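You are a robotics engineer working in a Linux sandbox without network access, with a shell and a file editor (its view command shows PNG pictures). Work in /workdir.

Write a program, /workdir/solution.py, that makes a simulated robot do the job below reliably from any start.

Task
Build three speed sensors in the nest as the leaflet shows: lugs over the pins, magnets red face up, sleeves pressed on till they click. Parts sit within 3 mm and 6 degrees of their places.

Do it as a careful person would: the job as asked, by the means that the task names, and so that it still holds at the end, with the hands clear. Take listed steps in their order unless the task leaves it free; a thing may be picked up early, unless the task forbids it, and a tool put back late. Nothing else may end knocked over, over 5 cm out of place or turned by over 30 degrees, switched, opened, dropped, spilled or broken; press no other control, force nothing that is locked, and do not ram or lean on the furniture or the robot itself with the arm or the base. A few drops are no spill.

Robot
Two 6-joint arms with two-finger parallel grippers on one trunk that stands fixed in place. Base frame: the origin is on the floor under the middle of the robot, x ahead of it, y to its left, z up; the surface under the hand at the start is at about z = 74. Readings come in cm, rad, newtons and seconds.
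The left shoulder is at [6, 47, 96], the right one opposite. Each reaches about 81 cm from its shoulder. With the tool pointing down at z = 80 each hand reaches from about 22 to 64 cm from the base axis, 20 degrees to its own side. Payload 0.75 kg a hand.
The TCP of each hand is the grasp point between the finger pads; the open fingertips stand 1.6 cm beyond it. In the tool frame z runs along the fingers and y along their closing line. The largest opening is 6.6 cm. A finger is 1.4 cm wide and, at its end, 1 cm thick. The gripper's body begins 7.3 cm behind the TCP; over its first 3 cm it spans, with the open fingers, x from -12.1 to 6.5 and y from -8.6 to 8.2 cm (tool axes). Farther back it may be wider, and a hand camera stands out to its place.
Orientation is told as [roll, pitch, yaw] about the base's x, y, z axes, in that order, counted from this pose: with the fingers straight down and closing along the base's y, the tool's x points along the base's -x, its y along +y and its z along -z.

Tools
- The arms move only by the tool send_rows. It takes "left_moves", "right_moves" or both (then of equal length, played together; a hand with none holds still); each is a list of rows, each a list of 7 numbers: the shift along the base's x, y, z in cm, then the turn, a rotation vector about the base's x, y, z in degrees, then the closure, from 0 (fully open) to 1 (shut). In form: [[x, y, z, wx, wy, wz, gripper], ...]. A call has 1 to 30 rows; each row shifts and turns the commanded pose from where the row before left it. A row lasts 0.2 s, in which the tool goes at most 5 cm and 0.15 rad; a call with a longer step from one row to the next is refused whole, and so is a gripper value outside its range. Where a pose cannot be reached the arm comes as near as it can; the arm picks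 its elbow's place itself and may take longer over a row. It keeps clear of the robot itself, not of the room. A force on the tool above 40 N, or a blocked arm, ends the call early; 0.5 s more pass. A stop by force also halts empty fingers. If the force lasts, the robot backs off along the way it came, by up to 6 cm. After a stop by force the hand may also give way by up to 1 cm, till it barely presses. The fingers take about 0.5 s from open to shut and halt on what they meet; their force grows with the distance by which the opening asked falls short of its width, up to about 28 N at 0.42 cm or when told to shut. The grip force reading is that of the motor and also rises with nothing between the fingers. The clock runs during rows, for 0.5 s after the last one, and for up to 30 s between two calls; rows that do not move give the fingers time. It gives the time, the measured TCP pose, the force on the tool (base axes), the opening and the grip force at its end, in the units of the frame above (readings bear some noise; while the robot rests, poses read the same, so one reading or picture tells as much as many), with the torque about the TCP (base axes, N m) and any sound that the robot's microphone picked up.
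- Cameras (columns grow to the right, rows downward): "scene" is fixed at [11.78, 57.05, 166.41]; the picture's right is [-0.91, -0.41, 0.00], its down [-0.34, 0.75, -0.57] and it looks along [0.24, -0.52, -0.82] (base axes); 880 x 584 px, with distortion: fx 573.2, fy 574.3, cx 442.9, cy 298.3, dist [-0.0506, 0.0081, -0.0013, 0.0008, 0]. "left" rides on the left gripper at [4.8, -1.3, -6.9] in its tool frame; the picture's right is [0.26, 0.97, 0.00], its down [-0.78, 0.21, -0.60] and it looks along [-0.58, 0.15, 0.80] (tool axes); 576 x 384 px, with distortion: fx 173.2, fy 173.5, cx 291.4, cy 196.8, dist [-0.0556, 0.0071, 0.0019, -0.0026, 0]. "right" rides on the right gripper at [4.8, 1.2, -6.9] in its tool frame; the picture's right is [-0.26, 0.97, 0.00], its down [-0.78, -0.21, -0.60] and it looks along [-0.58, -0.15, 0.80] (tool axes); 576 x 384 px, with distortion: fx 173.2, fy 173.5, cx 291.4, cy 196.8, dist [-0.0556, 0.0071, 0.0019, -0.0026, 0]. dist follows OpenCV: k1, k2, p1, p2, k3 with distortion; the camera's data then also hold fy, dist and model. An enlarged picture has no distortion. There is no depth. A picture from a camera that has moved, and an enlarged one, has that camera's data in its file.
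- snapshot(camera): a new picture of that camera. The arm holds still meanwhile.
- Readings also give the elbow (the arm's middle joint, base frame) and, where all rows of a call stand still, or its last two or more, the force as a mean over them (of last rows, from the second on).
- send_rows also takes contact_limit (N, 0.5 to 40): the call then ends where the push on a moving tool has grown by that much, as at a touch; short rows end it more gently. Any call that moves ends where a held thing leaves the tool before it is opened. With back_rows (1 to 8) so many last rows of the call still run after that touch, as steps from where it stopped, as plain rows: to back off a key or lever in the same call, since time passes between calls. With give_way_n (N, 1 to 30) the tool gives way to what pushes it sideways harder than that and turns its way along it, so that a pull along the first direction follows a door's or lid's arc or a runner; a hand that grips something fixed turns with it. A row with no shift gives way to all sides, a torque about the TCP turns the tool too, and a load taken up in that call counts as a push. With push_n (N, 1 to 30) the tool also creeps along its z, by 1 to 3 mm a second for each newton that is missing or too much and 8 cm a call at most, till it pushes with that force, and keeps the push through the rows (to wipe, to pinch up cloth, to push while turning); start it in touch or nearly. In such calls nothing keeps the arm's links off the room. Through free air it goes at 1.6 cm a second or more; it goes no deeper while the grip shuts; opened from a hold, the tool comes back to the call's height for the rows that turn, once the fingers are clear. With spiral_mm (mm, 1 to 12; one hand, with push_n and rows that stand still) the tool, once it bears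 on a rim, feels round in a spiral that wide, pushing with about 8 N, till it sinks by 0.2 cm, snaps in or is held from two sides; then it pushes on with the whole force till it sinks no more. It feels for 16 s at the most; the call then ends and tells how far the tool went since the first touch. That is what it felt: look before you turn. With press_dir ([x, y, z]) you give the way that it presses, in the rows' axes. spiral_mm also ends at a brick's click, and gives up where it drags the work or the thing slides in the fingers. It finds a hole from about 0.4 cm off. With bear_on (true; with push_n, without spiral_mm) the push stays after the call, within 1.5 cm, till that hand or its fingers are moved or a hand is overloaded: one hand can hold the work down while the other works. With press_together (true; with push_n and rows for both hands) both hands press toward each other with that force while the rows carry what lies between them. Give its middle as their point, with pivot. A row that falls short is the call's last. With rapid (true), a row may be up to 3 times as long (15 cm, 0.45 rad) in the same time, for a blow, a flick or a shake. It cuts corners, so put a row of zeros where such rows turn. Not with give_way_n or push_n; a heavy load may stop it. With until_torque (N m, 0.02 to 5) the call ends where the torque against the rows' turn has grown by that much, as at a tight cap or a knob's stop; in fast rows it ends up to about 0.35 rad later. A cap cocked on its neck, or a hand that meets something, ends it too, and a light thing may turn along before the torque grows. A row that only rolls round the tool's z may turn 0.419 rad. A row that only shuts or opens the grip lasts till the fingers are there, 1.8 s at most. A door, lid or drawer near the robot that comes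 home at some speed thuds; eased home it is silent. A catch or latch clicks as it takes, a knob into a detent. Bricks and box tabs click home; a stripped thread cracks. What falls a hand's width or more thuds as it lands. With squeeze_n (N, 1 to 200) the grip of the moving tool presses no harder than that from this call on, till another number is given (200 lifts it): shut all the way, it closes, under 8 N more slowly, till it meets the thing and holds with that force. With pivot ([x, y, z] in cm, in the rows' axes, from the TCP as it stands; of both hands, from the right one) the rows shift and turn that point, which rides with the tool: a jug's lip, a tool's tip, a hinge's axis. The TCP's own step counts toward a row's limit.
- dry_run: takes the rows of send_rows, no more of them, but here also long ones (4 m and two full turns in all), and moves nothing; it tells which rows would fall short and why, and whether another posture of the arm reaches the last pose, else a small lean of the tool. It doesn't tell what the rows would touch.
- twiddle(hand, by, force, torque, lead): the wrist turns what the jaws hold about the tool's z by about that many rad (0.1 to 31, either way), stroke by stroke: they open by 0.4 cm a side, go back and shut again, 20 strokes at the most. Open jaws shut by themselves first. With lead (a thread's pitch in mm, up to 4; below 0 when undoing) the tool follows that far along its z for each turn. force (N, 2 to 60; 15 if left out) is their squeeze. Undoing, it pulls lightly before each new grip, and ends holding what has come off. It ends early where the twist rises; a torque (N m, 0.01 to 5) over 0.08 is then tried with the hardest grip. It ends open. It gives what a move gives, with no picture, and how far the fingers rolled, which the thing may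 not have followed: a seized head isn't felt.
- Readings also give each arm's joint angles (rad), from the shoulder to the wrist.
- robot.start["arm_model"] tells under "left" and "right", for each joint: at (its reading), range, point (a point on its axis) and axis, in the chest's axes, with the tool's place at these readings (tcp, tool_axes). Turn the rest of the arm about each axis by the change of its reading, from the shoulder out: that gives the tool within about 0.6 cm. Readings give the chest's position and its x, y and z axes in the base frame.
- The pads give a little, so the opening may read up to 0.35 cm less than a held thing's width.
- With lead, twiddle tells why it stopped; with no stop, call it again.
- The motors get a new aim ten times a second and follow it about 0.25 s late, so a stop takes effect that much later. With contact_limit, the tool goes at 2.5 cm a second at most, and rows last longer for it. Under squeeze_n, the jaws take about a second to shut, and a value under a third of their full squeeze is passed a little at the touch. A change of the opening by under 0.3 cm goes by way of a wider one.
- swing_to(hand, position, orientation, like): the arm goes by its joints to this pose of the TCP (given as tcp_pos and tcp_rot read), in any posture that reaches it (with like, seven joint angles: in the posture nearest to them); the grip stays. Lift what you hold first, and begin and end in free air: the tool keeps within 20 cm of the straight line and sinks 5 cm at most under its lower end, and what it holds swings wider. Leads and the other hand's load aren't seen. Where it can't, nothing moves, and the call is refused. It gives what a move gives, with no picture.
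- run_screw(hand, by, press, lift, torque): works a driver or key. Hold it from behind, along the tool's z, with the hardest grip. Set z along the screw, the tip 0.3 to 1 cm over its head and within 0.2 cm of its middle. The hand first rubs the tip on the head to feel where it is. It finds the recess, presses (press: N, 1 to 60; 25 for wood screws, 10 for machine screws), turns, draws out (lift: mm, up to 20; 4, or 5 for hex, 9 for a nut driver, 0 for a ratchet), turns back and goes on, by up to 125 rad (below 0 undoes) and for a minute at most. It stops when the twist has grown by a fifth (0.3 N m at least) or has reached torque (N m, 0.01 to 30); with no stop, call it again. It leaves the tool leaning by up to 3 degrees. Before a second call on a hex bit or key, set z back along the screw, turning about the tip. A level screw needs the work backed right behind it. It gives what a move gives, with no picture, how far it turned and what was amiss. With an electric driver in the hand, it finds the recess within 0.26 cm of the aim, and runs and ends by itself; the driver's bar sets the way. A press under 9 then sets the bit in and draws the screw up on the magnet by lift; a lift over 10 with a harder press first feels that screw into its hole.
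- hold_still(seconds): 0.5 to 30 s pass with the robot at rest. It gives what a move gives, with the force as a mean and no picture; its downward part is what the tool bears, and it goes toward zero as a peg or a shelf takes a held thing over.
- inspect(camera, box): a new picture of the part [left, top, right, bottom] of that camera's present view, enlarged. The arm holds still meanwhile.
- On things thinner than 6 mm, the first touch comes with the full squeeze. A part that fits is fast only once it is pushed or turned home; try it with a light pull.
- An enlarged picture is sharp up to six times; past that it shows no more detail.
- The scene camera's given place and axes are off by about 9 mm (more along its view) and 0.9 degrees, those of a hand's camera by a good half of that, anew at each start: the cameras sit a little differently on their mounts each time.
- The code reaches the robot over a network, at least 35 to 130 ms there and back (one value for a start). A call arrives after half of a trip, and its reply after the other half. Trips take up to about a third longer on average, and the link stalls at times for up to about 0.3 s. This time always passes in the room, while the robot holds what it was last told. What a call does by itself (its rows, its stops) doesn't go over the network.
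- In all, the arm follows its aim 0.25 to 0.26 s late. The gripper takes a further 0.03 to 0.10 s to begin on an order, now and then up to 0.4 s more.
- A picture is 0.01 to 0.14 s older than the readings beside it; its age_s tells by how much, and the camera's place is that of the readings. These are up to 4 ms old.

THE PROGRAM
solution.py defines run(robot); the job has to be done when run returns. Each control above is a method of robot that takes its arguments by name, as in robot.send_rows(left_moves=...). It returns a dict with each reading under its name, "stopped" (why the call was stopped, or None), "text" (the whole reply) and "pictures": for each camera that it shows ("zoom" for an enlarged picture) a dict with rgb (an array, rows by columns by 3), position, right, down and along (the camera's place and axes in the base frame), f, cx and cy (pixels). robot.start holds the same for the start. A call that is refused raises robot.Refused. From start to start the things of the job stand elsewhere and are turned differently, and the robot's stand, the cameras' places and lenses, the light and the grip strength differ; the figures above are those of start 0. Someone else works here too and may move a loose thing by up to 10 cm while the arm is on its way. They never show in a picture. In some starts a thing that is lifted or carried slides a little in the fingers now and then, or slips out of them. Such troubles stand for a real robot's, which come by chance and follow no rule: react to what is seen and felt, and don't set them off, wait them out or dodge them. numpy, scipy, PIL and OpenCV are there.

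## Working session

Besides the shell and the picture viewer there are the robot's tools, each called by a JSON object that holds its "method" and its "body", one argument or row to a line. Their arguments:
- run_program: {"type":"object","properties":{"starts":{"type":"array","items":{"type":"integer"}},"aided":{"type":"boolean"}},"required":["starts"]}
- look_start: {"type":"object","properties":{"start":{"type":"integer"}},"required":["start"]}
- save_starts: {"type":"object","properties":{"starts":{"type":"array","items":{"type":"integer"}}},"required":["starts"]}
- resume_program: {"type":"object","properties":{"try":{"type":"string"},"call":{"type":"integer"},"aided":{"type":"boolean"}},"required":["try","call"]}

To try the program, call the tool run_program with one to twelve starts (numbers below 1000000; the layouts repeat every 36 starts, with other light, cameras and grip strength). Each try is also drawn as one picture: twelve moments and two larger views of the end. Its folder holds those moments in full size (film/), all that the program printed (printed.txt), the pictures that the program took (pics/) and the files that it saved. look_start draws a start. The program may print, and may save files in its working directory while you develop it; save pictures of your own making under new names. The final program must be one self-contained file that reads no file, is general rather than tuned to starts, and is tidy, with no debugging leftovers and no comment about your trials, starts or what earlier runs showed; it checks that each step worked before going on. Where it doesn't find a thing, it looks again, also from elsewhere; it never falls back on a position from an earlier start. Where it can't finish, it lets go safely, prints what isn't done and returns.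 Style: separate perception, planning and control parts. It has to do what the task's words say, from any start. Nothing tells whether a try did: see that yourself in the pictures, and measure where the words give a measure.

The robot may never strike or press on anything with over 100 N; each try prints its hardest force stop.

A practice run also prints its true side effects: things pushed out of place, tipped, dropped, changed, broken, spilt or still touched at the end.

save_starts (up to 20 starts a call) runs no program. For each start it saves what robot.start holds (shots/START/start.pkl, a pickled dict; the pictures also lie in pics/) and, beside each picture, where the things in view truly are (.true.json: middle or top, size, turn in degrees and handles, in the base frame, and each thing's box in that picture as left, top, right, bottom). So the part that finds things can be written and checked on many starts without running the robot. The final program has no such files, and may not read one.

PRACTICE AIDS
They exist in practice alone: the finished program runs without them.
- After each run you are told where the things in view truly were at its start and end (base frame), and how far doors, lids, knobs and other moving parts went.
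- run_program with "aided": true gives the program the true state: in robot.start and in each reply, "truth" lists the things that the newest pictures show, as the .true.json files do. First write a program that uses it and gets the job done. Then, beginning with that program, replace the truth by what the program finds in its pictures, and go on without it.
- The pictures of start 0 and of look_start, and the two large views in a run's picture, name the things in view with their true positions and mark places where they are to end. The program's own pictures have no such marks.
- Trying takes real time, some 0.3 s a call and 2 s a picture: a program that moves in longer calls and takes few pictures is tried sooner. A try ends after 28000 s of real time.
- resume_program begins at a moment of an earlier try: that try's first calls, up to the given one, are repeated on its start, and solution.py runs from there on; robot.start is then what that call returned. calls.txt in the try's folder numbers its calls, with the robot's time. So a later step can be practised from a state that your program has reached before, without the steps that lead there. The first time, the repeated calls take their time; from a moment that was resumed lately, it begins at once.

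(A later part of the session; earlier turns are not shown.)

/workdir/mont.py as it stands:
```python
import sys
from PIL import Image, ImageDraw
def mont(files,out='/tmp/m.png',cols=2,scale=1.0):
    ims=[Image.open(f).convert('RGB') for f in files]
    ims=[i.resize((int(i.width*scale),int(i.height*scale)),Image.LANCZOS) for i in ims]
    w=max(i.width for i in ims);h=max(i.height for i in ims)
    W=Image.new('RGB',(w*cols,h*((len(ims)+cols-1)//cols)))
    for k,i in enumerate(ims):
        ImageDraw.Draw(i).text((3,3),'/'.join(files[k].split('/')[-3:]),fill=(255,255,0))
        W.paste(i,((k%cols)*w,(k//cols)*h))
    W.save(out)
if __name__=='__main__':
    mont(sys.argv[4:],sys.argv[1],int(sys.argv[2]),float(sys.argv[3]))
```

View /tmp/m.png

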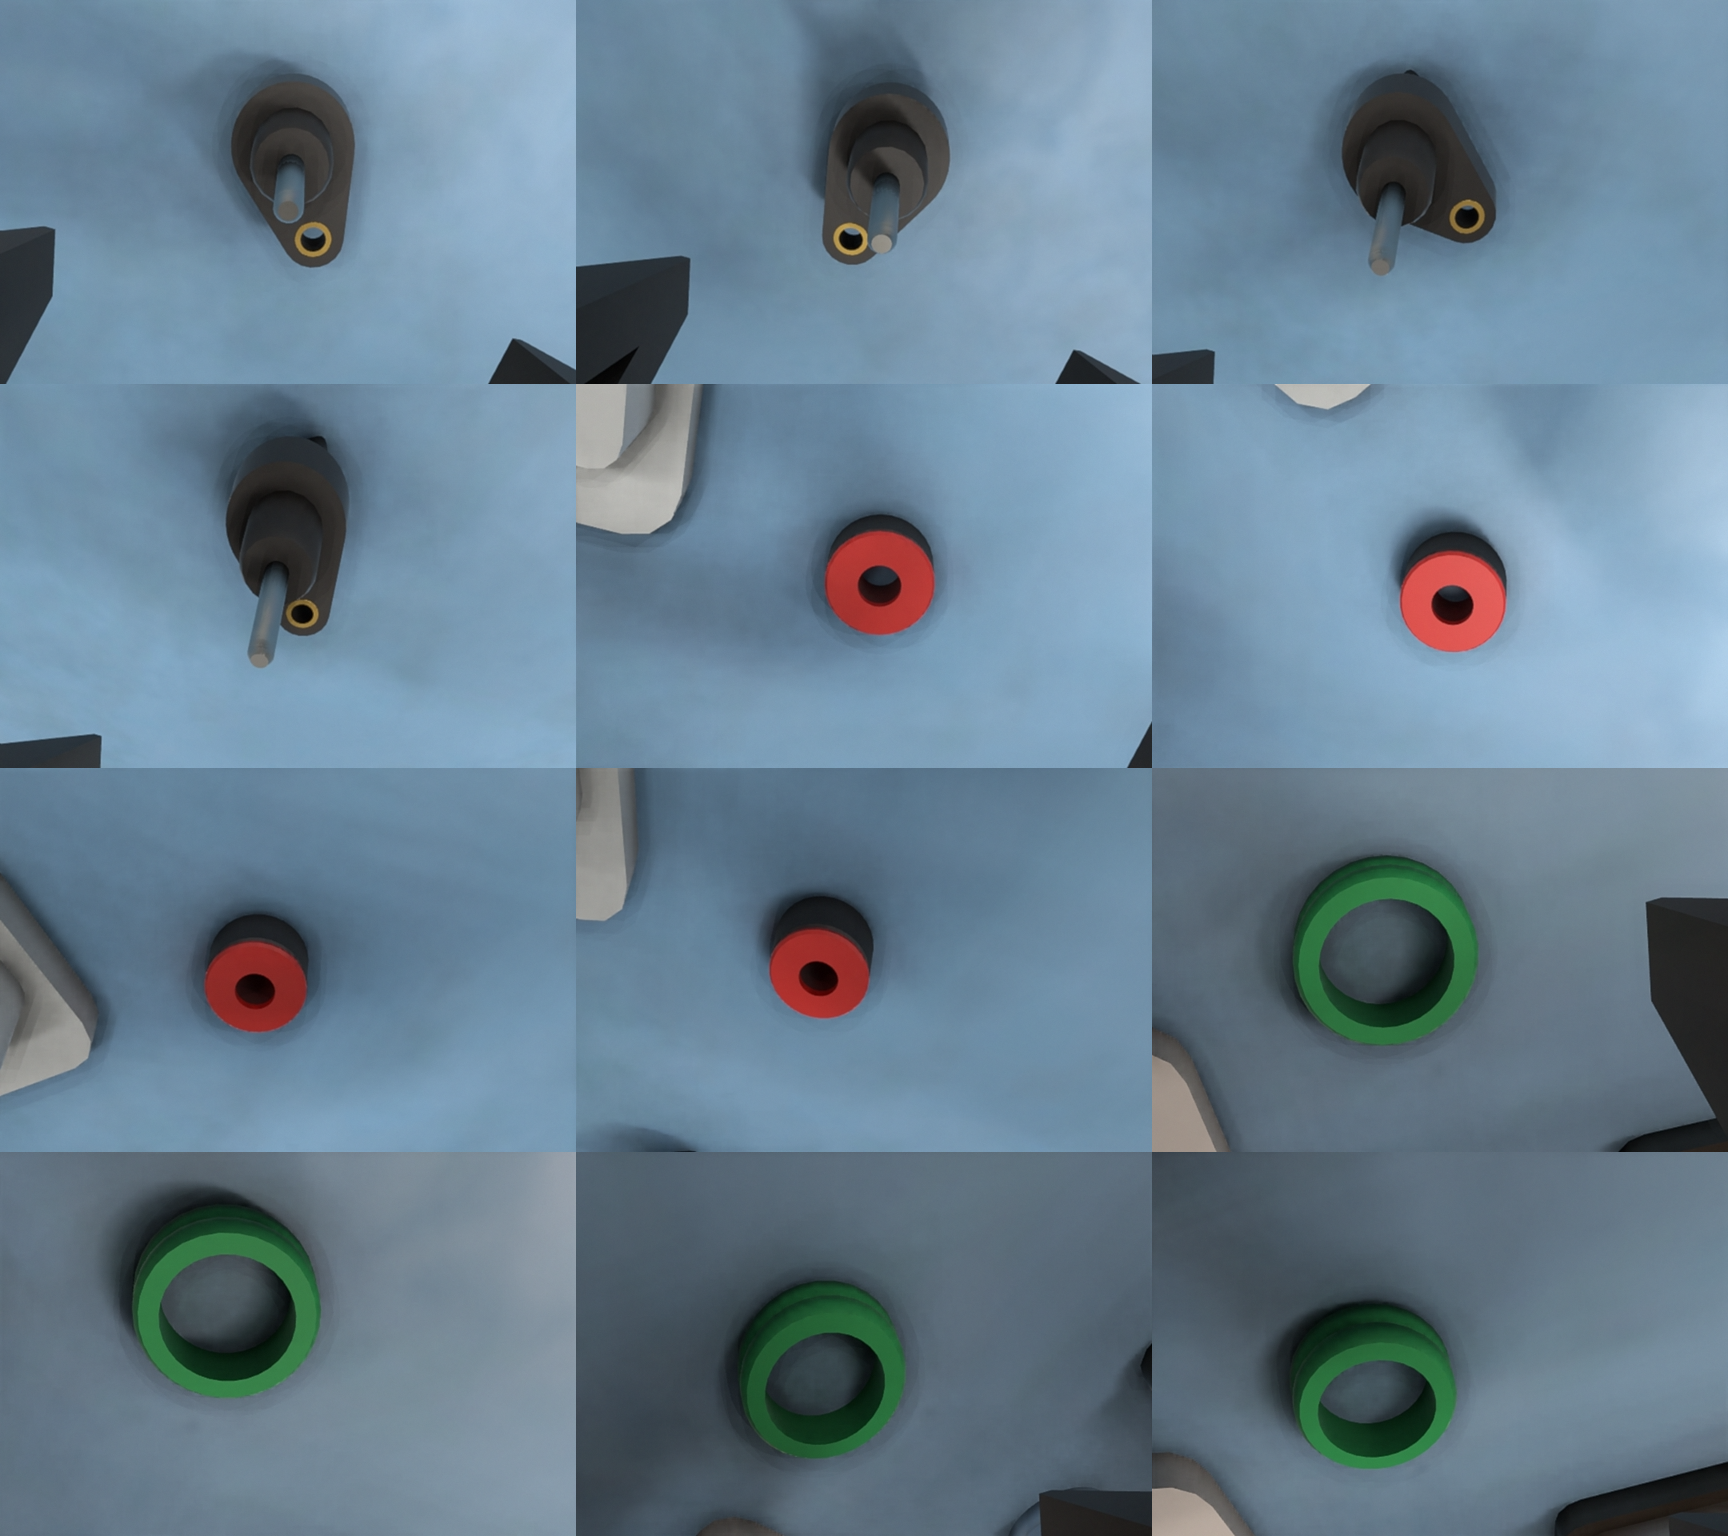

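View /tmp/m2.png

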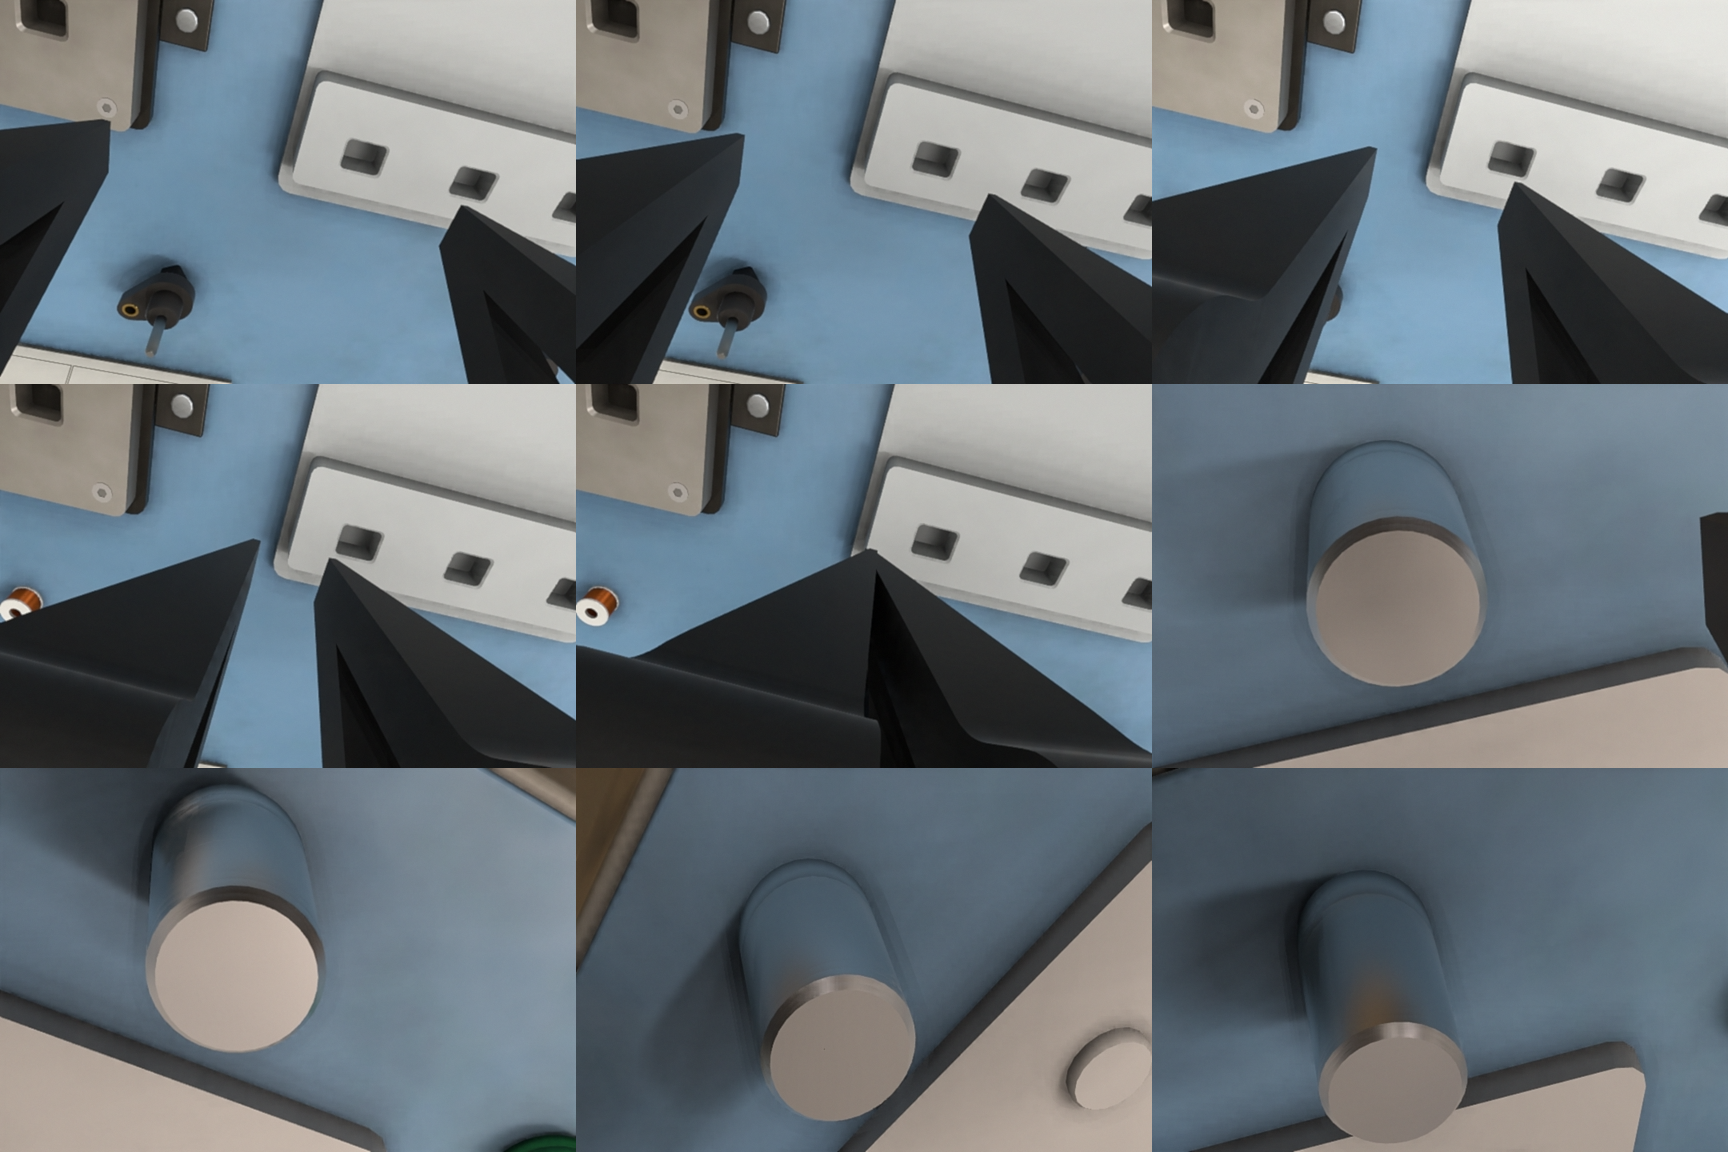

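```bash
cd /workdir; cat solution.py | sed -n 1,200p | tail -60; cat dev/a5.py; ls runs/008_start0; python3 - <<'E'
import pickle
log=pickle.load(open('/workdir/runs/008_start0/log.pkl','rb'));print(len(log));print(log[5][0],log[5][1]);print({k:v for k,v in log[5][2].items() if k!='truth'})
E
```

```text
        n=1
        for h,(p,R) in T.items():
            n=max(n,np.linalg.norm(p-s.cmd[h][0])/step,Rot.from_matrix(R@s.cmd[h][1].T).magnitude()/astep)
        n=int(np.ceil(n));rows={}
        for h,(p,R) in T.items():
            rows[h+'_moves']=[list((p-s.cmd[h][0])/n)+list(np.degrees(Rot.from_matrix(R@s.cmd[h][1].T).as_rotvec())/n)+[s.g[h]]]*n+[[0]*6+[s.g[h]]]*hold
            s.cmd[h]=(np.array(p,float),R)
        for i in range(0,n+hold,30):
            s.r=s.robot.send_rows(**{k:v[i:i+30] for k,v in rows.items()})
        if s.r['stopped']: print(s.r['stopped'])
        s.rec('move',s.r);return s.r
    def snap(s,c):
        r=s.robot.snapshot(camera=c);s.rec('snap',r);s.log[-1][2]['rgb']=r['pictures'][c]['rgb'];return r
    def zoom(s,c,box):
        r=s.robot.inspect(camera=c,box=box);s.rec('zoom_'+c,r);s.log[-1][2]['rgb']=r['pictures']['zoom']['rgb'];return r
    def save(s): pickle.dump(s.log,open('log.pkl','wb'))
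FL=np.array([[0,0,1],[0,1,0],[-1,0,0.]])
def chain(q,sg):
    "internal convention: q0 yaw about +z, q3,q5 roll about +x"
    P=[];A=[]
    p=np.array([6,47.*sg,96]);R=rv([0,0,q[0]]);P.append(p);A.append(R[:,2])
    R=R@rv([0,q[1],0]);P.append(p);A.append(R[:,1]);p=p+R@[6,0,30]
    R=R@rv([0,q[2]-np.pi/2+np.pi/2*0,0])@rv([0,0,0]);P.append(p);A.append(R[:,1]);p=p+R@[30,0,0]
    R=R@rv([q[3],0,0]);P.append(p);A.append(R[:,0])
    R=R@rv([0,q[4],0]);P.append(p);A.append(R[:,1])
    R=R@rv([q[5],0,0]);P.append(p);A.append(R[:,0])
    return p+R@[20,0,0],R@FL,np.array(P),np.array(A)
def conv(j,sg): 
    q=np.delete(j,2).astype(float);q[[0,3,5]]*=-sg;return q
def jac(q,sg):
    p,R,P,A=chain(q,sg);return np.r_[np.cross(A,p-P).T,A.T]
def ik(p,R,q,sg):
    q=q.copy()
    for i in range(20):
        a,b,_,_=chain(q,sg);e=np.r_[p-a,Rot.from_matrix(R@b.T).as_rotvec()]
        q+=np.linalg.solve(jac(q,sg),e)
        if np.abs(e).max()<1e-7:break
    return q
def run(robot):
    b=B(robot);h='left';sg=1
    b.go(hold=2,left=(np.array([42,6.,88]),tool(-45,15)))
    def meas(): return ik(np.array(b.r[h+'_tcp_pos']),rot_of(b.r[h+'_tcp_rot']),conv(b.r[h+'_joint angles'],sg),sg)
    qc=ik(*b.cmd[h],meas(),sg);q0=meas();qc0=qc.copy()
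    def send(qs,hold=0):
        rows=[];p,R=b.cmd[h]
        for q in qs:
            p1,R1=chain(q,sg)[:2];rows.append(list(p1-p)+list(np.degrees(Rot.from_matrix(R1@R.T).as_rotvec()))+[0]);p,R=p1,R1
        b.r=robot.send_rows(left_moves=rows+[[0]*7]*hold);b.cmd[h]=(p,R);b.rec('move',b.r)
    f=lambda a:' '.join(f'{x*1e3:5.1f}' for x in a)
    def show(tag):
        q=meas();tau=jac(q,sg).T@np.r_[np.array(b.r['left_wrist_force'])/100,b.r['left_moment']]
        print(tag,f(qc-qc0),'|',f(q-q0),'|',np.round(tau,2))
    E=np.eye(6)
    for j,st,n in((5,.001,34),(0,.0004,26)):
        for i in range(n):
            qc=qc+E[j]*st;send([qc]);show(f'j{j}')
    for j,st,n in((5,.001,24),(0,.0004,20)):
        for i in range(n):
            qc=qc+E[j]*st;send([qc+E[1]*.008,qc]);show(f'w{j}')
    b.save()
from util import *
from PIL import Image
def zoomcam(run,n,s,c):
    st=pickle.load(open(f'../shots/{s}/start.pkl','rb'))
    r=truecam(st['pictures'][c],json.load(open(f'../shots/{s}/pics/000_{c}.true.json'))['things'])
    p=json.load(open(f'../runs/{run}/pics/{n:03d}_zoom.json'));p['rgb']=np.array(Image.open(f'../runs/{run}/pics/{n:03d}_zoom.png').convert('RGB'))
    return p,r[0],r[1]
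if __name__=='__main__':
  T=[]
  for (run,n,s,c,N) in (('002_start0',7,0,'left',(40,2)),('003_start4',9,4,'scene',(45,-8))):
    p,R,t=zoomcam(run,n,s,c)
    k=.025
    xs=np.arange(7,-7,-k)+N[0];ys=np.arange(14,-14,-k)+N[1]
    G=np.stack(np.meshgrid(xs,ys,indexing='ij'),-1).reshape(-1,2)
    uv=proj(p,np.c_[G,np.full(len(G),76.6)],R,t).reshape(len(xs),len(ys),2).astype(np.float32)
    im=cv2.remap(p['rgb'],uv[...,0],uv[...,1],cv2.INTER_CUBIC)
    for i in range(0,im.shape[0],40): im[i,::4]=(255,255,0)
    for i in range(0,im.shape[1],40): im[::4,i]=(255,255,0)
    im[280,::2]=(255,0,0);im[::2,560]=(255,0,0)
    T.append(im)
  Image.fromarray(np.vstack(T)).save('/tmp/m.png')
calls.txt
film
film.png
log.pkl
pics
printed.txt
solution.py
106
move {'left': (array([42.,  6., 88.]), array([[-0.68017882,  0.70983317,  0.1830127 ],
       [ 0.68583566,  0.70436908, -0.1830127 ],
       [-0.25881697,  0.00103527, -0.96592583]])), 'right': (array([ 31.12, -16.97, 106.71]), array([[-9.99975500e-01, -6.29986350e-05, -6.99965934e-03],
       [ 0.00000000e+00,  9.99959500e-01, -8.99987850e-03],
       [ 6.99994283e-03, -8.99965800e-03, -9.99935001e-01]]))}
{'stopped': None, 'clock': 5.7, 'left_tcp_pos': [41.78, 6.09, 88.6], 'left_tcp_rot': [-0.018, -0.264, -0.79], 'left_wrist_force': [-5.5, 6.3, 1.5], 'left_moment': [-0.03, -0.12, 0.01], 'left_width': 6.59, 'left_finger_force': 0.1, 'left_joint angles': [0.852, 0.56, 0.0, 1.363, 0.0, 0.955, 0.058], 'left_elbow': [19.73, 31.26, 118.17], 'right_tcp_pos': [31.13, -16.97, 106.72], 'right_tcp_rot': [-0.007, 0.007, 0.0], 'right_wrist_force': [-0.2, -0.7, -0.8], 'right_moment': [-0.07, -0.01, 0.03], 'right_width': 6.6, 'right_finger_force': 0.0, 'right_joint angles': [0.874, 0.117, 0.0, 1.4, 0.0, 1.635, 0.873], 'right_elbow': [12.08, -39.57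, 125.13], "left joints allow a turn about the tool's z of": [2.967, -2.967], 'chest position': [0.0, 0.02, 95.99], 'chest axes': [[1.0, 0.0, 0.0], [0.0, 1.0, 0.0], [0.0, 0.0, 1.0]], 'pictures': {}}
```

```bash
cd /workdir; cut -c1-130 runs/008_start0/printed.txt | sed -n '1,104p'
```

```text
j5   0.0   0.0   0.0   0.0   0.0   1.0 |   0.1   0.1   0.9  -0.0  -1.0   0.1 | [-0.29 -2.4  -1.45  0.02 -0.04  0.02]
j5   0.0   0.0   0.0   0.0   0.0   2.0 |   2.6   2.1  -0.8  -6.0   0.6  13.7 | [-0.4  -1.19  0.17 -0.04  0.45  0.02]
j5   0.0   0.0   0.0   0.0   0.0   3.0 |   2.7   2.1  -0.1  -6.1  -0.2  13.8 | [-0.29 -1.06  0.12  0.01  0.37  0.01]
j5   0.0   0.0   0.0   0.0   0.0   4.0 |   2.8   2.6   2.1  -6.2  -1.8  14.0 | [ 0.01 -0.3   1.88  0.07  1.43  0.01]
j5   0.0   0.0   0.0   0.0   0.0   5.0 |   3.0   2.9   1.9  -6.2  -1.9  14.2 | [-0.7  -0.42  1.76 -0.12  1.39  0.01]
j5   0.0   0.0   0.0   0.0   0.0   6.0 |   3.1   2.8   2.4  -6.3  -2.4  14.3 | [-0.2  -0.61  1.4   0.03  1.18  0.04]
j5   0.0   0.0   0.0   0.0   0.0   7.0 |   3.2   3.1   2.2  -6.0  -2.5  13.2 | [-0.76 -0.34  1.52 -0.15  1.18  0.02]
j5   0.0   0.0   0.0   0.0   0.0   8.0 |   3.2   3.2   2.3  -6.0  -2.7  13.2 | [-0.4  -0.72  1.14 -0.03  1.03  0.03]
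j5   0.0   0.0   0.0   0.0   0.0   9.0 |   3.1   4.5   0.1  -4.9   0.3  12.5 | [ 0.12 -0.6   0.7   0.1   0.63  0.03]
j5   0.0   0.0   0.0   0.0   0.0  10.0 |   3.4   4.3   1.2  -4.9  -0.6  12.8 | [ 0.3  -0.01  1.29  0.16  0.87  0.03]
j5   0.0   0.0   0.0   0.0   0.0  11.0 |   3.5   4.1   1.8  -5.0  -1.0  12.9 | [-0.02 -1.    0.28  0.04  0.48  0.01]
j5   0.0   0.0   0.0   0.0   0.0  12.0 |   3.4   5.2   0.9  -3.1   2.9  16.5 | [ 0.4   0.41  2.54 -0.06  1.54 -0.12]
j5   0.0   0.0   0.0   0.0   0.0  13.0 |   3.4   5.2   0.9  -3.1   2.9  16.5 | [ 0.61  0.43  3.13  0.02  1.98 -0.1 ]
j5   0.0   0.0   0.0   0.0   0.0  14.0 |   3.3   5.4   0.3  -3.1   3.4  16.4 | [ 0.54  0.28  3.16  0.08  2.04 -0.07]
j5   0.0   0.0   0.0   0.0   0.0  15.0 |   3.3   5.8  -0.5  -3.1   3.7  16.4 | [ 0.11  0.76  3.03 -0.09  1.78 -0.09]
j5   0.0   0.0   0.0   0.0   0.0  16.0 |   3.3   5.8  -0.5  -3.1   3.7  16.4 | [ 0.39  0.55  2.55 -0.01  1.5  -0.09]
j5   0.0   0.0   0.0   0.0   0.0  17.0 |   2.8   5.6  -0.1  -2.3   1.7  21.3 | [-0.08 -1.13 -0.68 -0.1   0.1  -0.07]
j5   0.0   0.0   0.0   0.0   0.0  18.0 |   2.8   5.7   0.1  -2.3   1.4  21.3 | [ 0.24 -1.44 -0.81  0.    0.11 -0.05]
j5   0.0   0.0   0.0   0.0   0.0  19.0 |   2.8   5.5   1.2  -2.3   0.5  21.3 | [ 0.46 -1.16 -0.49  0.1   0.26 -0.05]
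j5   0.0   0.0   0.0   0.0   0.0  20.0 |   2.8   5.7   1.5  -2.3  -0.0  21.3 | [ 0.15 -1.24 -0.52 -0.05  0.24 -0.06]
j5   0.0   0.0   0.0   0.0   0.0  21.0 |   2.5   6.9  -0.7  -2.5   0.9  22.1 | [ 0.12 -1.93 -2.   -0.02 -0.6  -0.03]
j5   0.0   0.0   0.0   0.0   0.0  22.0 |   2.7   8.1  -2.3  -2.7   3.4  22.3 | [-0.12 -1.77 -1.93 -0.09 -0.6  -0.05]
j5   0.0   0.0   0.0   0.0   0.0  23.0 |   2.7   8.2  -1.7  -3.3   2.8  28.6 | [ 0.62 -0.76  0.3   0.1   0.56 -0.05]
j5   0.0   0.0   0.0   0.0   0.0  24.0 |   2.7   8.3  -1.6  -3.3   2.5  28.6 | [-0.1  -0.6   0.2  -0.09  0.43 -0.06]
j5   0.0   0.0   0.0   0.0   0.0  25.0 |   2.7   8.2  -0.4  -3.3   1.4  28.6 | [-0.04 -0.72  0.07 -0.07  0.38 -0.04]
j5   0.0   0.0   0.0   0.0   0.0  26.0 |   2.7   8.2  -0.4  -3.3   1.4  28.6 | [-0.12 -0.35  0.2  -0.1   0.4  -0.05]
j5   0.0   0.0   0.0   0.0   0.0  27.0 |   2.7   8.3  -0.2  -3.3   1.1  28.6 | [-0.09 -0.76 -0.05 -0.13  0.34 -0.06]
j5   0.0   0.0   0.0   0.0   0.0  28.0 |   3.2   7.5   1.9  -9.6  -0.3  40.4 | [-0.41 -0.1   1.15 -0.16  0.86 -0.01]
j5   0.0   0.0   0.0   0.0   0.0  29.0 |   3.1   7.6   2.1  -7.8  -0.5  41.2 | [-0.45 -0.85  0.76 -0.2   0.91 -0.02]
j5   0.0   0.0   0.0   0.0   0.0  30.0 |   2.9   7.7   2.2  -7.1  -0.8  38.7 | [-0.13 -1.75 -1.76 -0.13 -0.5  -0.04]
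j5   0.0   0.0   0.0   0.0   0.0  31.0 |   3.0   7.6   2.8  -7.2  -1.2  38.8 | [-0.02 -1.16 -1.12 -0.11 -0.26 -0.08]
j5   0.0   0.0   0.0   0.0   0.0  32.0 |   3.2   8.2   2.3  -7.2  -0.3  39.0 | [-0.07 -0.8   0.5  -0.06  0.76 -0.  ]
j5   0.0   0.0   0.0   0.0   0.0  33.0 |   3.2   8.2   2.3  -7.2  -0.3  39.0 | [-0.04 -0.67  0.55 -0.13  0.73 -0.07]
j5   0.0   0.0   0.0   0.0   0.0  34.0 |   3.5   8.7   1.9  -8.9  -1.4  48.9 | [ 0.18 -0.84  0.57 -0.04  0.77 -0.07]
j0   0.4   0.0   0.0   0.0   0.0  34.0 |   3.5   8.7   1.9  -8.9  -1.4  48.9 | [-0.55 -0.48  0.66 -0.23  0.69 -0.06]
j0   0.8   0.0   0.0   0.0   0.0  34.0 |   3.6   9.6   0.5  -9.0   0.2  49.1 | [ 0.17 -0.27  1.17 -0.02  0.98 -0.06]
j0   1.2   0.0   0.0   0.0   0.0  34.0 |   3.4  10.2  -0.7  -8.3   1.8  46.6 | [-0.36 -0.42  0.85 -0.17  0.82 -0.04]
j0   1.6   0.0   0.0   0.0   0.0  34.0 |   3.4  10.1  -0.2  -7.7   1.4  48.1 | [ 0.02 -0.68 -0.71 -0.02 -0.24 -0.05]
j0   2.0   0.0   0.0   0.0   0.0  34.0 |   3.5  10.1   0.5  -7.7   0.7  48.3 | [-0.66 -0.68 -0.71 -0.22 -0.24 -0.02]
j0   2.4   0.0   0.0   0.0   0.0  34.0 |   4.9   9.4   1.5  -7.2   0.5  50.3 | [-0.29 -1.28 -0.74 -0.07 -0.01 -0.01]
j0   2.8   0.0   0.0   0.0   0.0  34.0 |   5.2   9.4   1.7  -7.3   0.2  50.6 | [-0.38 -0.21  1.02 -0.12  0.82 -0.01]
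j0   3.2   0.0   0.0   0.0   0.0  34.0 |   5.3   9.7   1.3  -7.4   0.4  50.8 | [-0.16 -0.08  0.81 -0.07  0.62 -0.  ]
j0   3.6   0.0   0.0   0.0   0.0  34.0 |   5.3   9.7   1.3  -7.4   0.4  50.8 | [-0.42 -0.34  0.73 -0.14  0.64 -0.02]
j0   4.0   0.0   0.0   0.0   0.0  34.0 |   6.5  10.6  -0.0  -7.8   0.7  52.2 | [ 0.01  0.05  1.59 -0.01  1.12 -0.04]
j0   4.4   0.0   0.0   0.0   0.0  34.0 |   6.7  10.8  -0.4  -7.8   0.9  52.3 | [-0.04  0.18  1.95  0.    1.33 -0.01]
j0   4.8   0.0   0.0   0.0   0.0  34.0 |   6.6  10.4   0.1  -3.8   0.9  45.1 | [ 0.25  0.33  1.81 -0.04  1.1  -0.04]
j0   5.2   0.0   0.0   0.0   0.0  34.0 |   6.9  10.3   0.1  -3.9   0.9  45.5 | [ 0.02  0.32  1.64 -0.02  1.01  0.  ]
j0   5.6   0.0   0.0   0.0   0.0  34.0 |   7.1  10.6  -0.3  -3.9   1.1  45.7 | [-0.04  0.21  1.73 -0.08  1.12 -0.01]
j0   6.0   0.0   0.0   0.0   0.0  34.0 |   7.1  10.6  -0.3  -3.9   1.1  45.7 | [ 0.27  0.6   1.94  0.04  1.15 -0.  ]
j0   6.4   0.0   0.0   0.0   0.0  34.0 |   7.2  10.8  -0.7  -4.0   1.2  45.8 | [-0.3  -0.24  1.17 -0.19  0.88 -0.03]
j0   6.8   0.0   0.0   0.0   0.0  34.0 |   8.0  11.0  -0.3  -3.6  -0.4  44.5 | [-0.57 -0.6  -0.27 -0.19 -0.01 -0.02]
j0   7.2   0.0   0.0   0.0   0.0  34.0 |   8.0  11.0  -0.3  -3.6  -0.4  44.5 | [ 0.48  0.75  1.89  0.1   1.04 -0.03]
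j0   7.6   0.0   0.0   0.0   0.0  34.0 |   8.8  11.2  -0.5  -3.8  -0.3  45.3 | [-0.16  0.8   2.39 -0.13  1.36 -0.07]
j0   8.0   0.0   0.0   0.0   0.0  34.0 |   8.9  11.4  -0.9  -3.8  -0.2  45.5 | [ 0.    0.31  2.13 -0.04  1.38 -0.03]
j0   8.4   0.0   0.0   0.0   0.0  34.0 |   9.1  11.7  -1.3  -3.9   0.0  45.6 | [-0.06  0.14  2.03 -0.08  1.36 -0.03]
j0   8.8   0.0   0.0   0.0   0.0  34.0 |   9.5  11.0  -1.2  -4.0   0.6  46.1 | [ 0.28  0.36  1.9   0.03  1.17 -0.04]
j0   9.2   0.0   0.0   0.0   0.0  34.0 |  10.3  11.3  -2.1  -3.9   1.1  45.9 | [ 0.04  0.35  2.14 -0.03  1.33 -0.04]
j0   9.6   0.0   0.0   0.0   0.0  34.0 |  10.4  11.5  -2.4  -4.0   1.3  46.0 | [-0.44  0.12  1.89 -0.16  1.24 -0.  ]
j0  10.0   0.0   0.0   0.0   0.0  34.0 |  10.3  12.8  -3.0  -4.0   0.5  45.9 | [-0.34 -0.18  1.66 -0.12  1.17 -0.01]
j0  10.4   0.0   0.0   0.0   0.0  34.0 |  11.3  13.0  -3.3  -4.3   0.6  47.1 | [-0.59  0.24  2.07 -0.22  1.31 -0.05]
w5  10.4   0.0   0.0   0.0   0.0  35.0 |  13.5  13.2  -3.9  -8.0   1.1  49.4 | [-0.52  0.76  2.81 -0.09  1.6   0.  ]
w5  10.4   0.0   0.0   0.0   0.0  36.0 |  14.2  13.2  -4.0  -8.3   3.1  50.2 | [-0.42  1.    3.35 -0.05  1.92  0.01]
w5  10.4   0.0   0.0   0.0   0.0  37.0 |  14.3  13.8  -5.4  -8.3   3.9  50.4 | [-0.79  0.15  1.76 -0.17  1.07  0.04]
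w5  10.4   0.0   0.0   0.0   0.0  38.0 |  15.1  14.1  -5.5  -8.5   3.8  51.2 | [-0.43  0.65  2.5  -0.03  1.43  0.03]
w5  10.4   0.0   0.0   0.0   0.0  39.0 |  14.9  13.0  -3.7  -8.4   1.0  51.0 | [-0.17  0.29  1.5  -0.01  0.81  0.01]
w5  10.4   0.0   0.0   0.0   0.0  40.0 |  15.5  13.3  -3.6  -9.8  -0.4  52.4 | [ 0.41 -0.79 -0.93  0.2  -0.6   0.06]
w5  10.4   0.0   0.0   0.0   0.0  41.0 |  15.2  13.4  -3.3  -7.7   0.3  59.5 | [-0.23 -0.52  0.31 -0.07  0.41  0.  ]
w5  10.4   0.0   0.0   0.0   0.0  42.0 |  15.4  14.5  -5.3  -6.0   5.2  60.7 | [-0.2  -0.81 -0.77 -0.15 -0.06 -0.04]
w5  10.4   0.0   0.0   0.0   0.0  43.0 |  15.8  14.9  -5.6  -8.5   5.1  62.5 | [ 0.15 -0.22  0.9  -0.03  0.63  0.  ]
w5  10.4   0.0   0.0   0.0   0.0  44.0 |  15.1  15.1  -6.0  -5.9   5.3  60.4 | [ 0.17  0.1   1.45 -0.02  0.84 -0.02]
w5  10.4   0.0   0.0   0.0   0.0  45.0 |  15.1  15.3  -5.9  -5.9   5.0  60.4 | [-0.35  0.26  1.31 -0.16  0.66 -0.01]
w5  10.4   0.0   0.0   0.0   0.0  46.0 |  15.1  15.3  -5.9  -5.9   5.0  60.4 | [ 0.18  0.29  1.19 -0.06  0.61 -0.06]
w5  10.4   0.0   0.0   0.0   0.0  47.0 |  15.1  15.4  -5.7  -5.9   4.8  60.4 | [-0.02  0.72  1.51 -0.11  0.71 -0.06]
w5  10.4   0.0   0.0   0.0   0.0  48.0 |  15.3  16.0  -6.8  -5.9   7.2  60.5 | [-0.02  1.55  3.84 -0.08  2.09 -0.04]
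w5  10.4   0.0   0.0   0.0   0.0  49.0 |  15.3  16.3  -7.7  -6.0   7.8  60.6 | [ 0.31  0.73  2.87  0.06  1.7  -0.  ]
w5  10.4   0.0   0.0   0.0   0.0  50.0 |  15.6  16.5  -8.5  -7.0  10.4  64.3 | [-0.34  0.82  2.64 -0.08  1.69  0.01]
w5  10.4   0.0   0.0   0.0   0.0  51.0 |  15.5  16.8  -8.7  -8.4   8.2  70.0 | [ 0.57  0.09  1.11  0.06  0.7  -0.04]
w5  10.4   0.0   0.0   0.0   0.0  52.0 |  15.5  14.6  -3.7  -8.4   1.5  70.0 | [ 0.44  0.2   0.65  0.06  0.24 -0.03]
w5  10.4   0.0   0.0   0.0   0.0  53.0 |  15.5  15.9  -6.0  -8.4   4.5  70.0 | [ 0.16  0.14  1.48 -0.03  0.88 -0.05]
w5  10.4   0.0   0.0   0.0   0.0  54.0 |  15.5  16.0  -5.8  -8.4   4.2  70.0 | [-0.04  0.43  1.34 -0.08  0.64 -0.04]
w5  10.4   0.0   0.0   0.0   0.0  55.0 |  15.7  15.1  -3.8  -8.5   1.2  70.2 | [-0.28  0.2   1.21 -0.15  0.65 -0.03]
w5  10.4   0.0   0.0   0.0   0.0  56.0 |  15.7  16.4  -6.1  -8.5   4.1  70.2 | [ 0.07  0.29  1.32 -0.03  0.67 -0.  ]
w5  10.4   0.0   0.0   0.0   0.0  57.0 |  15.5  16.2  -5.7  -8.4   4.0  70.0 | [ 0.17  0.81  2.17  0.01  1.14 -0.04]
w5  10.4   0.0   0.0   0.0   0.0  58.0 |  16.1  16.3  -4.5  -8.6   0.6  70.7 | [ 0.03 -0.82 -1.01 -0.06 -0.58 -0.03]
w0  10.8   0.0   0.0   0.0   0.0  58.0 |  16.2  17.5  -6.5  -9.0   5.5  71.9 | [-0.5   0.81  1.91 -0.18  0.92 -0.  ]
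w0  11.2   0.0   0.0   0.0   0.0  58.0 |  16.2  17.6  -6.4  -9.0   5.3  71.9 | [ 0.51 -0.15  0.24  0.06  0.09 -0.07]
w0  11.6   0.0   0.0   0.0   0.0  58.0 |  16.3  17.4  -6.3  -9.0   6.3  72.0 | [ 0.11  1.25  3.73 -0.02  2.12 -0.02]
w0  12.0   0.0   0.0   0.0   0.0  58.0 |  16.3  17.7  -7.4  -9.0   7.2  72.0 | [-0.31  1.91  4.56 -0.13  2.53 -0.03]
w0  12.4   0.0   0.0   0.0   0.0  58.0 |  16.5  18.6  -9.2  -9.1   7.1  72.2 | [-0.12 -0.45 -0.09 -0.03  0.08 -0.01]
w0  12.8   0.0   0.0   0.0   0.0  58.0 |  16.5  18.1  -8.4  -9.0   6.7  72.2 | [-0.39  0.61  2.22 -0.12  1.22 -0.  ]
w0  13.2   0.0   0.0   0.0   0.0  58.0 |  16.6  18.2  -8.2  -8.5   6.4  70.0 | [-0.58  0.27  1.47 -0.22  0.82 -0.02]
w0  13.6   0.0   0.0   0.0   0.0  58.0 |  16.7  18.4  -8.6  -8.5   6.6  70.2 | [-0.32  0.54  1.58 -0.15  0.78 -0.04]
w0  14.0   0.0   0.0   0.0   0.0  58.0 |  16.9  18.8  -8.9  -8.6   6.5  70.4 | [ 0.02  0.28  1.38 -0.09  0.74 -0.07]
w0  14.4   0.0   0.0   0.0   0.0  58.0 |  17.0  18.0  -6.7  -8.6   3.2  70.6 | [-0.62 -0.59 -0.8  -0.17 -0.47  0.01]
w0  14.8   0.0   0.0   0.0   0.0  58.0 |  17.2  18.5  -7.7  -8.6   5.6  70.7 | [ 0.02  0.17  1.4  -0.    0.77 -0.03]
w0  15.2   0.0   0.0   0.0   0.0  58.0 |  17.0  18.7  -8.1  -6.8   5.8  71.4 | [-0.45  1.    2.71 -0.18  1.47 -0.04]
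w0  15.6   0.0   0.0   0.0   0.0  58.0 |  17.1  18.5  -7.7  -6.8   5.6  71.5 | [ 0.06  1.37  3.33 -0.03  1.78 -0.05]
w0  16.0   0.0   0.0   0.0   0.0  58.0 |  17.2  19.3  -9.5  -6.8   6.6  71.6 | [ 0.07  0.51  1.52  0.    0.77 -0.03]
w0  16.4   0.0   0.0   0.0   0.0  58.0 |  17.0  19.4  -9.3  -6.1   6.3  69.1 | [ 0.01  0.15  1.37 -0.    0.75 -0.02]
w0  16.8   0.0   0.0   0.0   0.0  58.0 |  17.1  19.3  -7.4  -6.2   4.5  69.2 | [ 0.1  -1.39 -2.17 -0.02 -1.07 -0.06]
w0  17.2   0.0   0.0   0.0   0.0  58.0 |  16.9  19.1  -3.5  -6.1   1.9  69.0 | [ 0.25  0.38  1.03  0.05  0.45 -0.01]
w0  17.6   0.0   0.0   0.0   0.0  58.0 |  17.0  19.3  -3.9  -6.2   2.0  69.2 | [ 0.1   0.35  1.07  0.05  0.49 -0.01]
w0  18.0   0.0   0.0   0.0   0.0  58.0 |  17.2  19.2  -3.3  -6.2   1.6  69.3 | [0.01 0.1  1.01 0.03 0.52 0.02]
w0  18.4   0.0   0.0   0.0   0.0  58.0 |  17.2  19.6  -4.5  -5.9   4.3  68.2 | [-0.14  1.66  3.83 -0.1   2.04 -0.05]
```

```bash
cd /workdir; python3 - <<'E'
import json,glob
P={'sensor head','seal ring','ring magnet','copper coil','sensor sleeve'}
for s in range(20):
    T={}
    for f in glob.glob(f'shots/{s}/pics/*.true.json'):
        for t in json.load(open(f))['things']:
            T[(t['name'],tuple(t['centre']))]=t
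    print(s,'; '.join(f"{t['name'][:9]} {t['centre']} {t['size']} y{t['yaw']:.0f}" for t in T.values() if t['name'] not in P))
    print('    ','; '.join(f"{t['name'].split()[1]} {t['centre']} y{t['yaw']:.0f} t{t['tilt']}" for t in T.values() if t['name'] in P and t['tilt']>2))
E
```

```text
0 coil kit  [39.5, -25.5, 74.6] [18.0, 18.0, 1.2] y-90
     
1 head kit  [39.5, 19.5, 75.2] [18.0, 16.0, 2.5] y-90
     sleeve [44.2, -21.5, 75.2] y-105 t90
2 coil kit  [44.5, -30.5, 74.6] [18.0, 18.0, 1.2] y-90
     
3 head kit  [44.5, 24.5, 75.2] [18.0, 16.0, 2.5] y-90
     ring [43.8, -15.7, 75.0] y-39 t15; sleeve [30.0, -23.0, 75.2] y-87 t90
4 coil kit  [44.5, -35.5, 74.6] [18.0, 18.0, 1.2] y-90
     head [34.8, 2.7, 74.9] y-164 t107
5 coil kit  [39.5, -25.5, 74.6] [18.0, 18.0, 1.2] y-90
     
6 coil kit  [44.5, -25.5, 74.6] [18.0, 18.0, 1.2] y-90
     
7 head kit  [44.5, 24.5, 75.2] [18.0, 16.0, 2.5] y-90
     ring [35.3, -30.7, 75.1] y145 t36
8 head kit  [44.5, 14.5, 75.2] [18.0, 16.0, 2.5] y-90
     head [34.8, -2.5, 76.2] y88 t90
9 head kit  [51.9, 26.2, 75.2] [18.0, 16.0, 2.5] y-91
     head [46.1, 14.5, 74.9] y-119 t107
10 head kit  [40.4, 11.9, 75.2] [18.0, 16.0, 2.5] y-103
     ring [33.9, -15.7, 74.8] y-131 t17; magnet [34.3, 22.5, 74.8] y-22 t44
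11 coil kit  [39.3, -27.4, 74.6] [18.0, 18.0, 1.2] y-89
     head [51.0, 6.1, 75.2] y46 t90; head [29.4, -9.7, 74.9] y-137 t107; sleeve [26.8, -22.2, 75.2] y-87 t90
12 head kit  [44.5, 24.5, 75.2] [18.0, 16.0, 2.5] y-90
     
13 coil kit  [52.7, -29.3, 74.6] [18.0, 18.0, 1.2] y-93
     head [38.2, 10.6, 75.2] y-28 t90
14 coil kit  [44.9, -39.3, 74.6] [18.0, 18.0, 1.2] y-91
     head [41.3, 5.3, 75.4] y176 t83; sleeve [39.4, -27.5, 75.2] y179 t90
15 coil kit  [49.5, -35.5, 74.6] [18.0, 18.0, 1.2] y-90
     
16 coil kit  [44.5, -35.5, 74.6] [18.0, 18.0, 1.2] y-90
     
17 coil kit  [46.3, -20.4, 74.6] [18.0, 18.0, 1.2] y-88
     
18 head kit  [43.0, 24.0, 75.2] [18.0, 16.0, 2.5] y-95
     head [48.3, 12.7, 76.9] y4 t59
19 coil kit  [39.8, -35.1, 74.6] [18.0, 18.0, 1.2] y-93
     magnet [36.9, 4.4, 74.8] y-20 t34; sleeve [27.3, -33.2, 75.2] y89 t90; sleeve [35.3, -22.2, 75.2] y-1 t90
```

```bash
cd /workdir; python3 mont.py /tmp/m.png 3 0.66 shots/{1,3,8,9,11,13,14,18,19}/pics/000_scene.png
```

```text
(no output)
```

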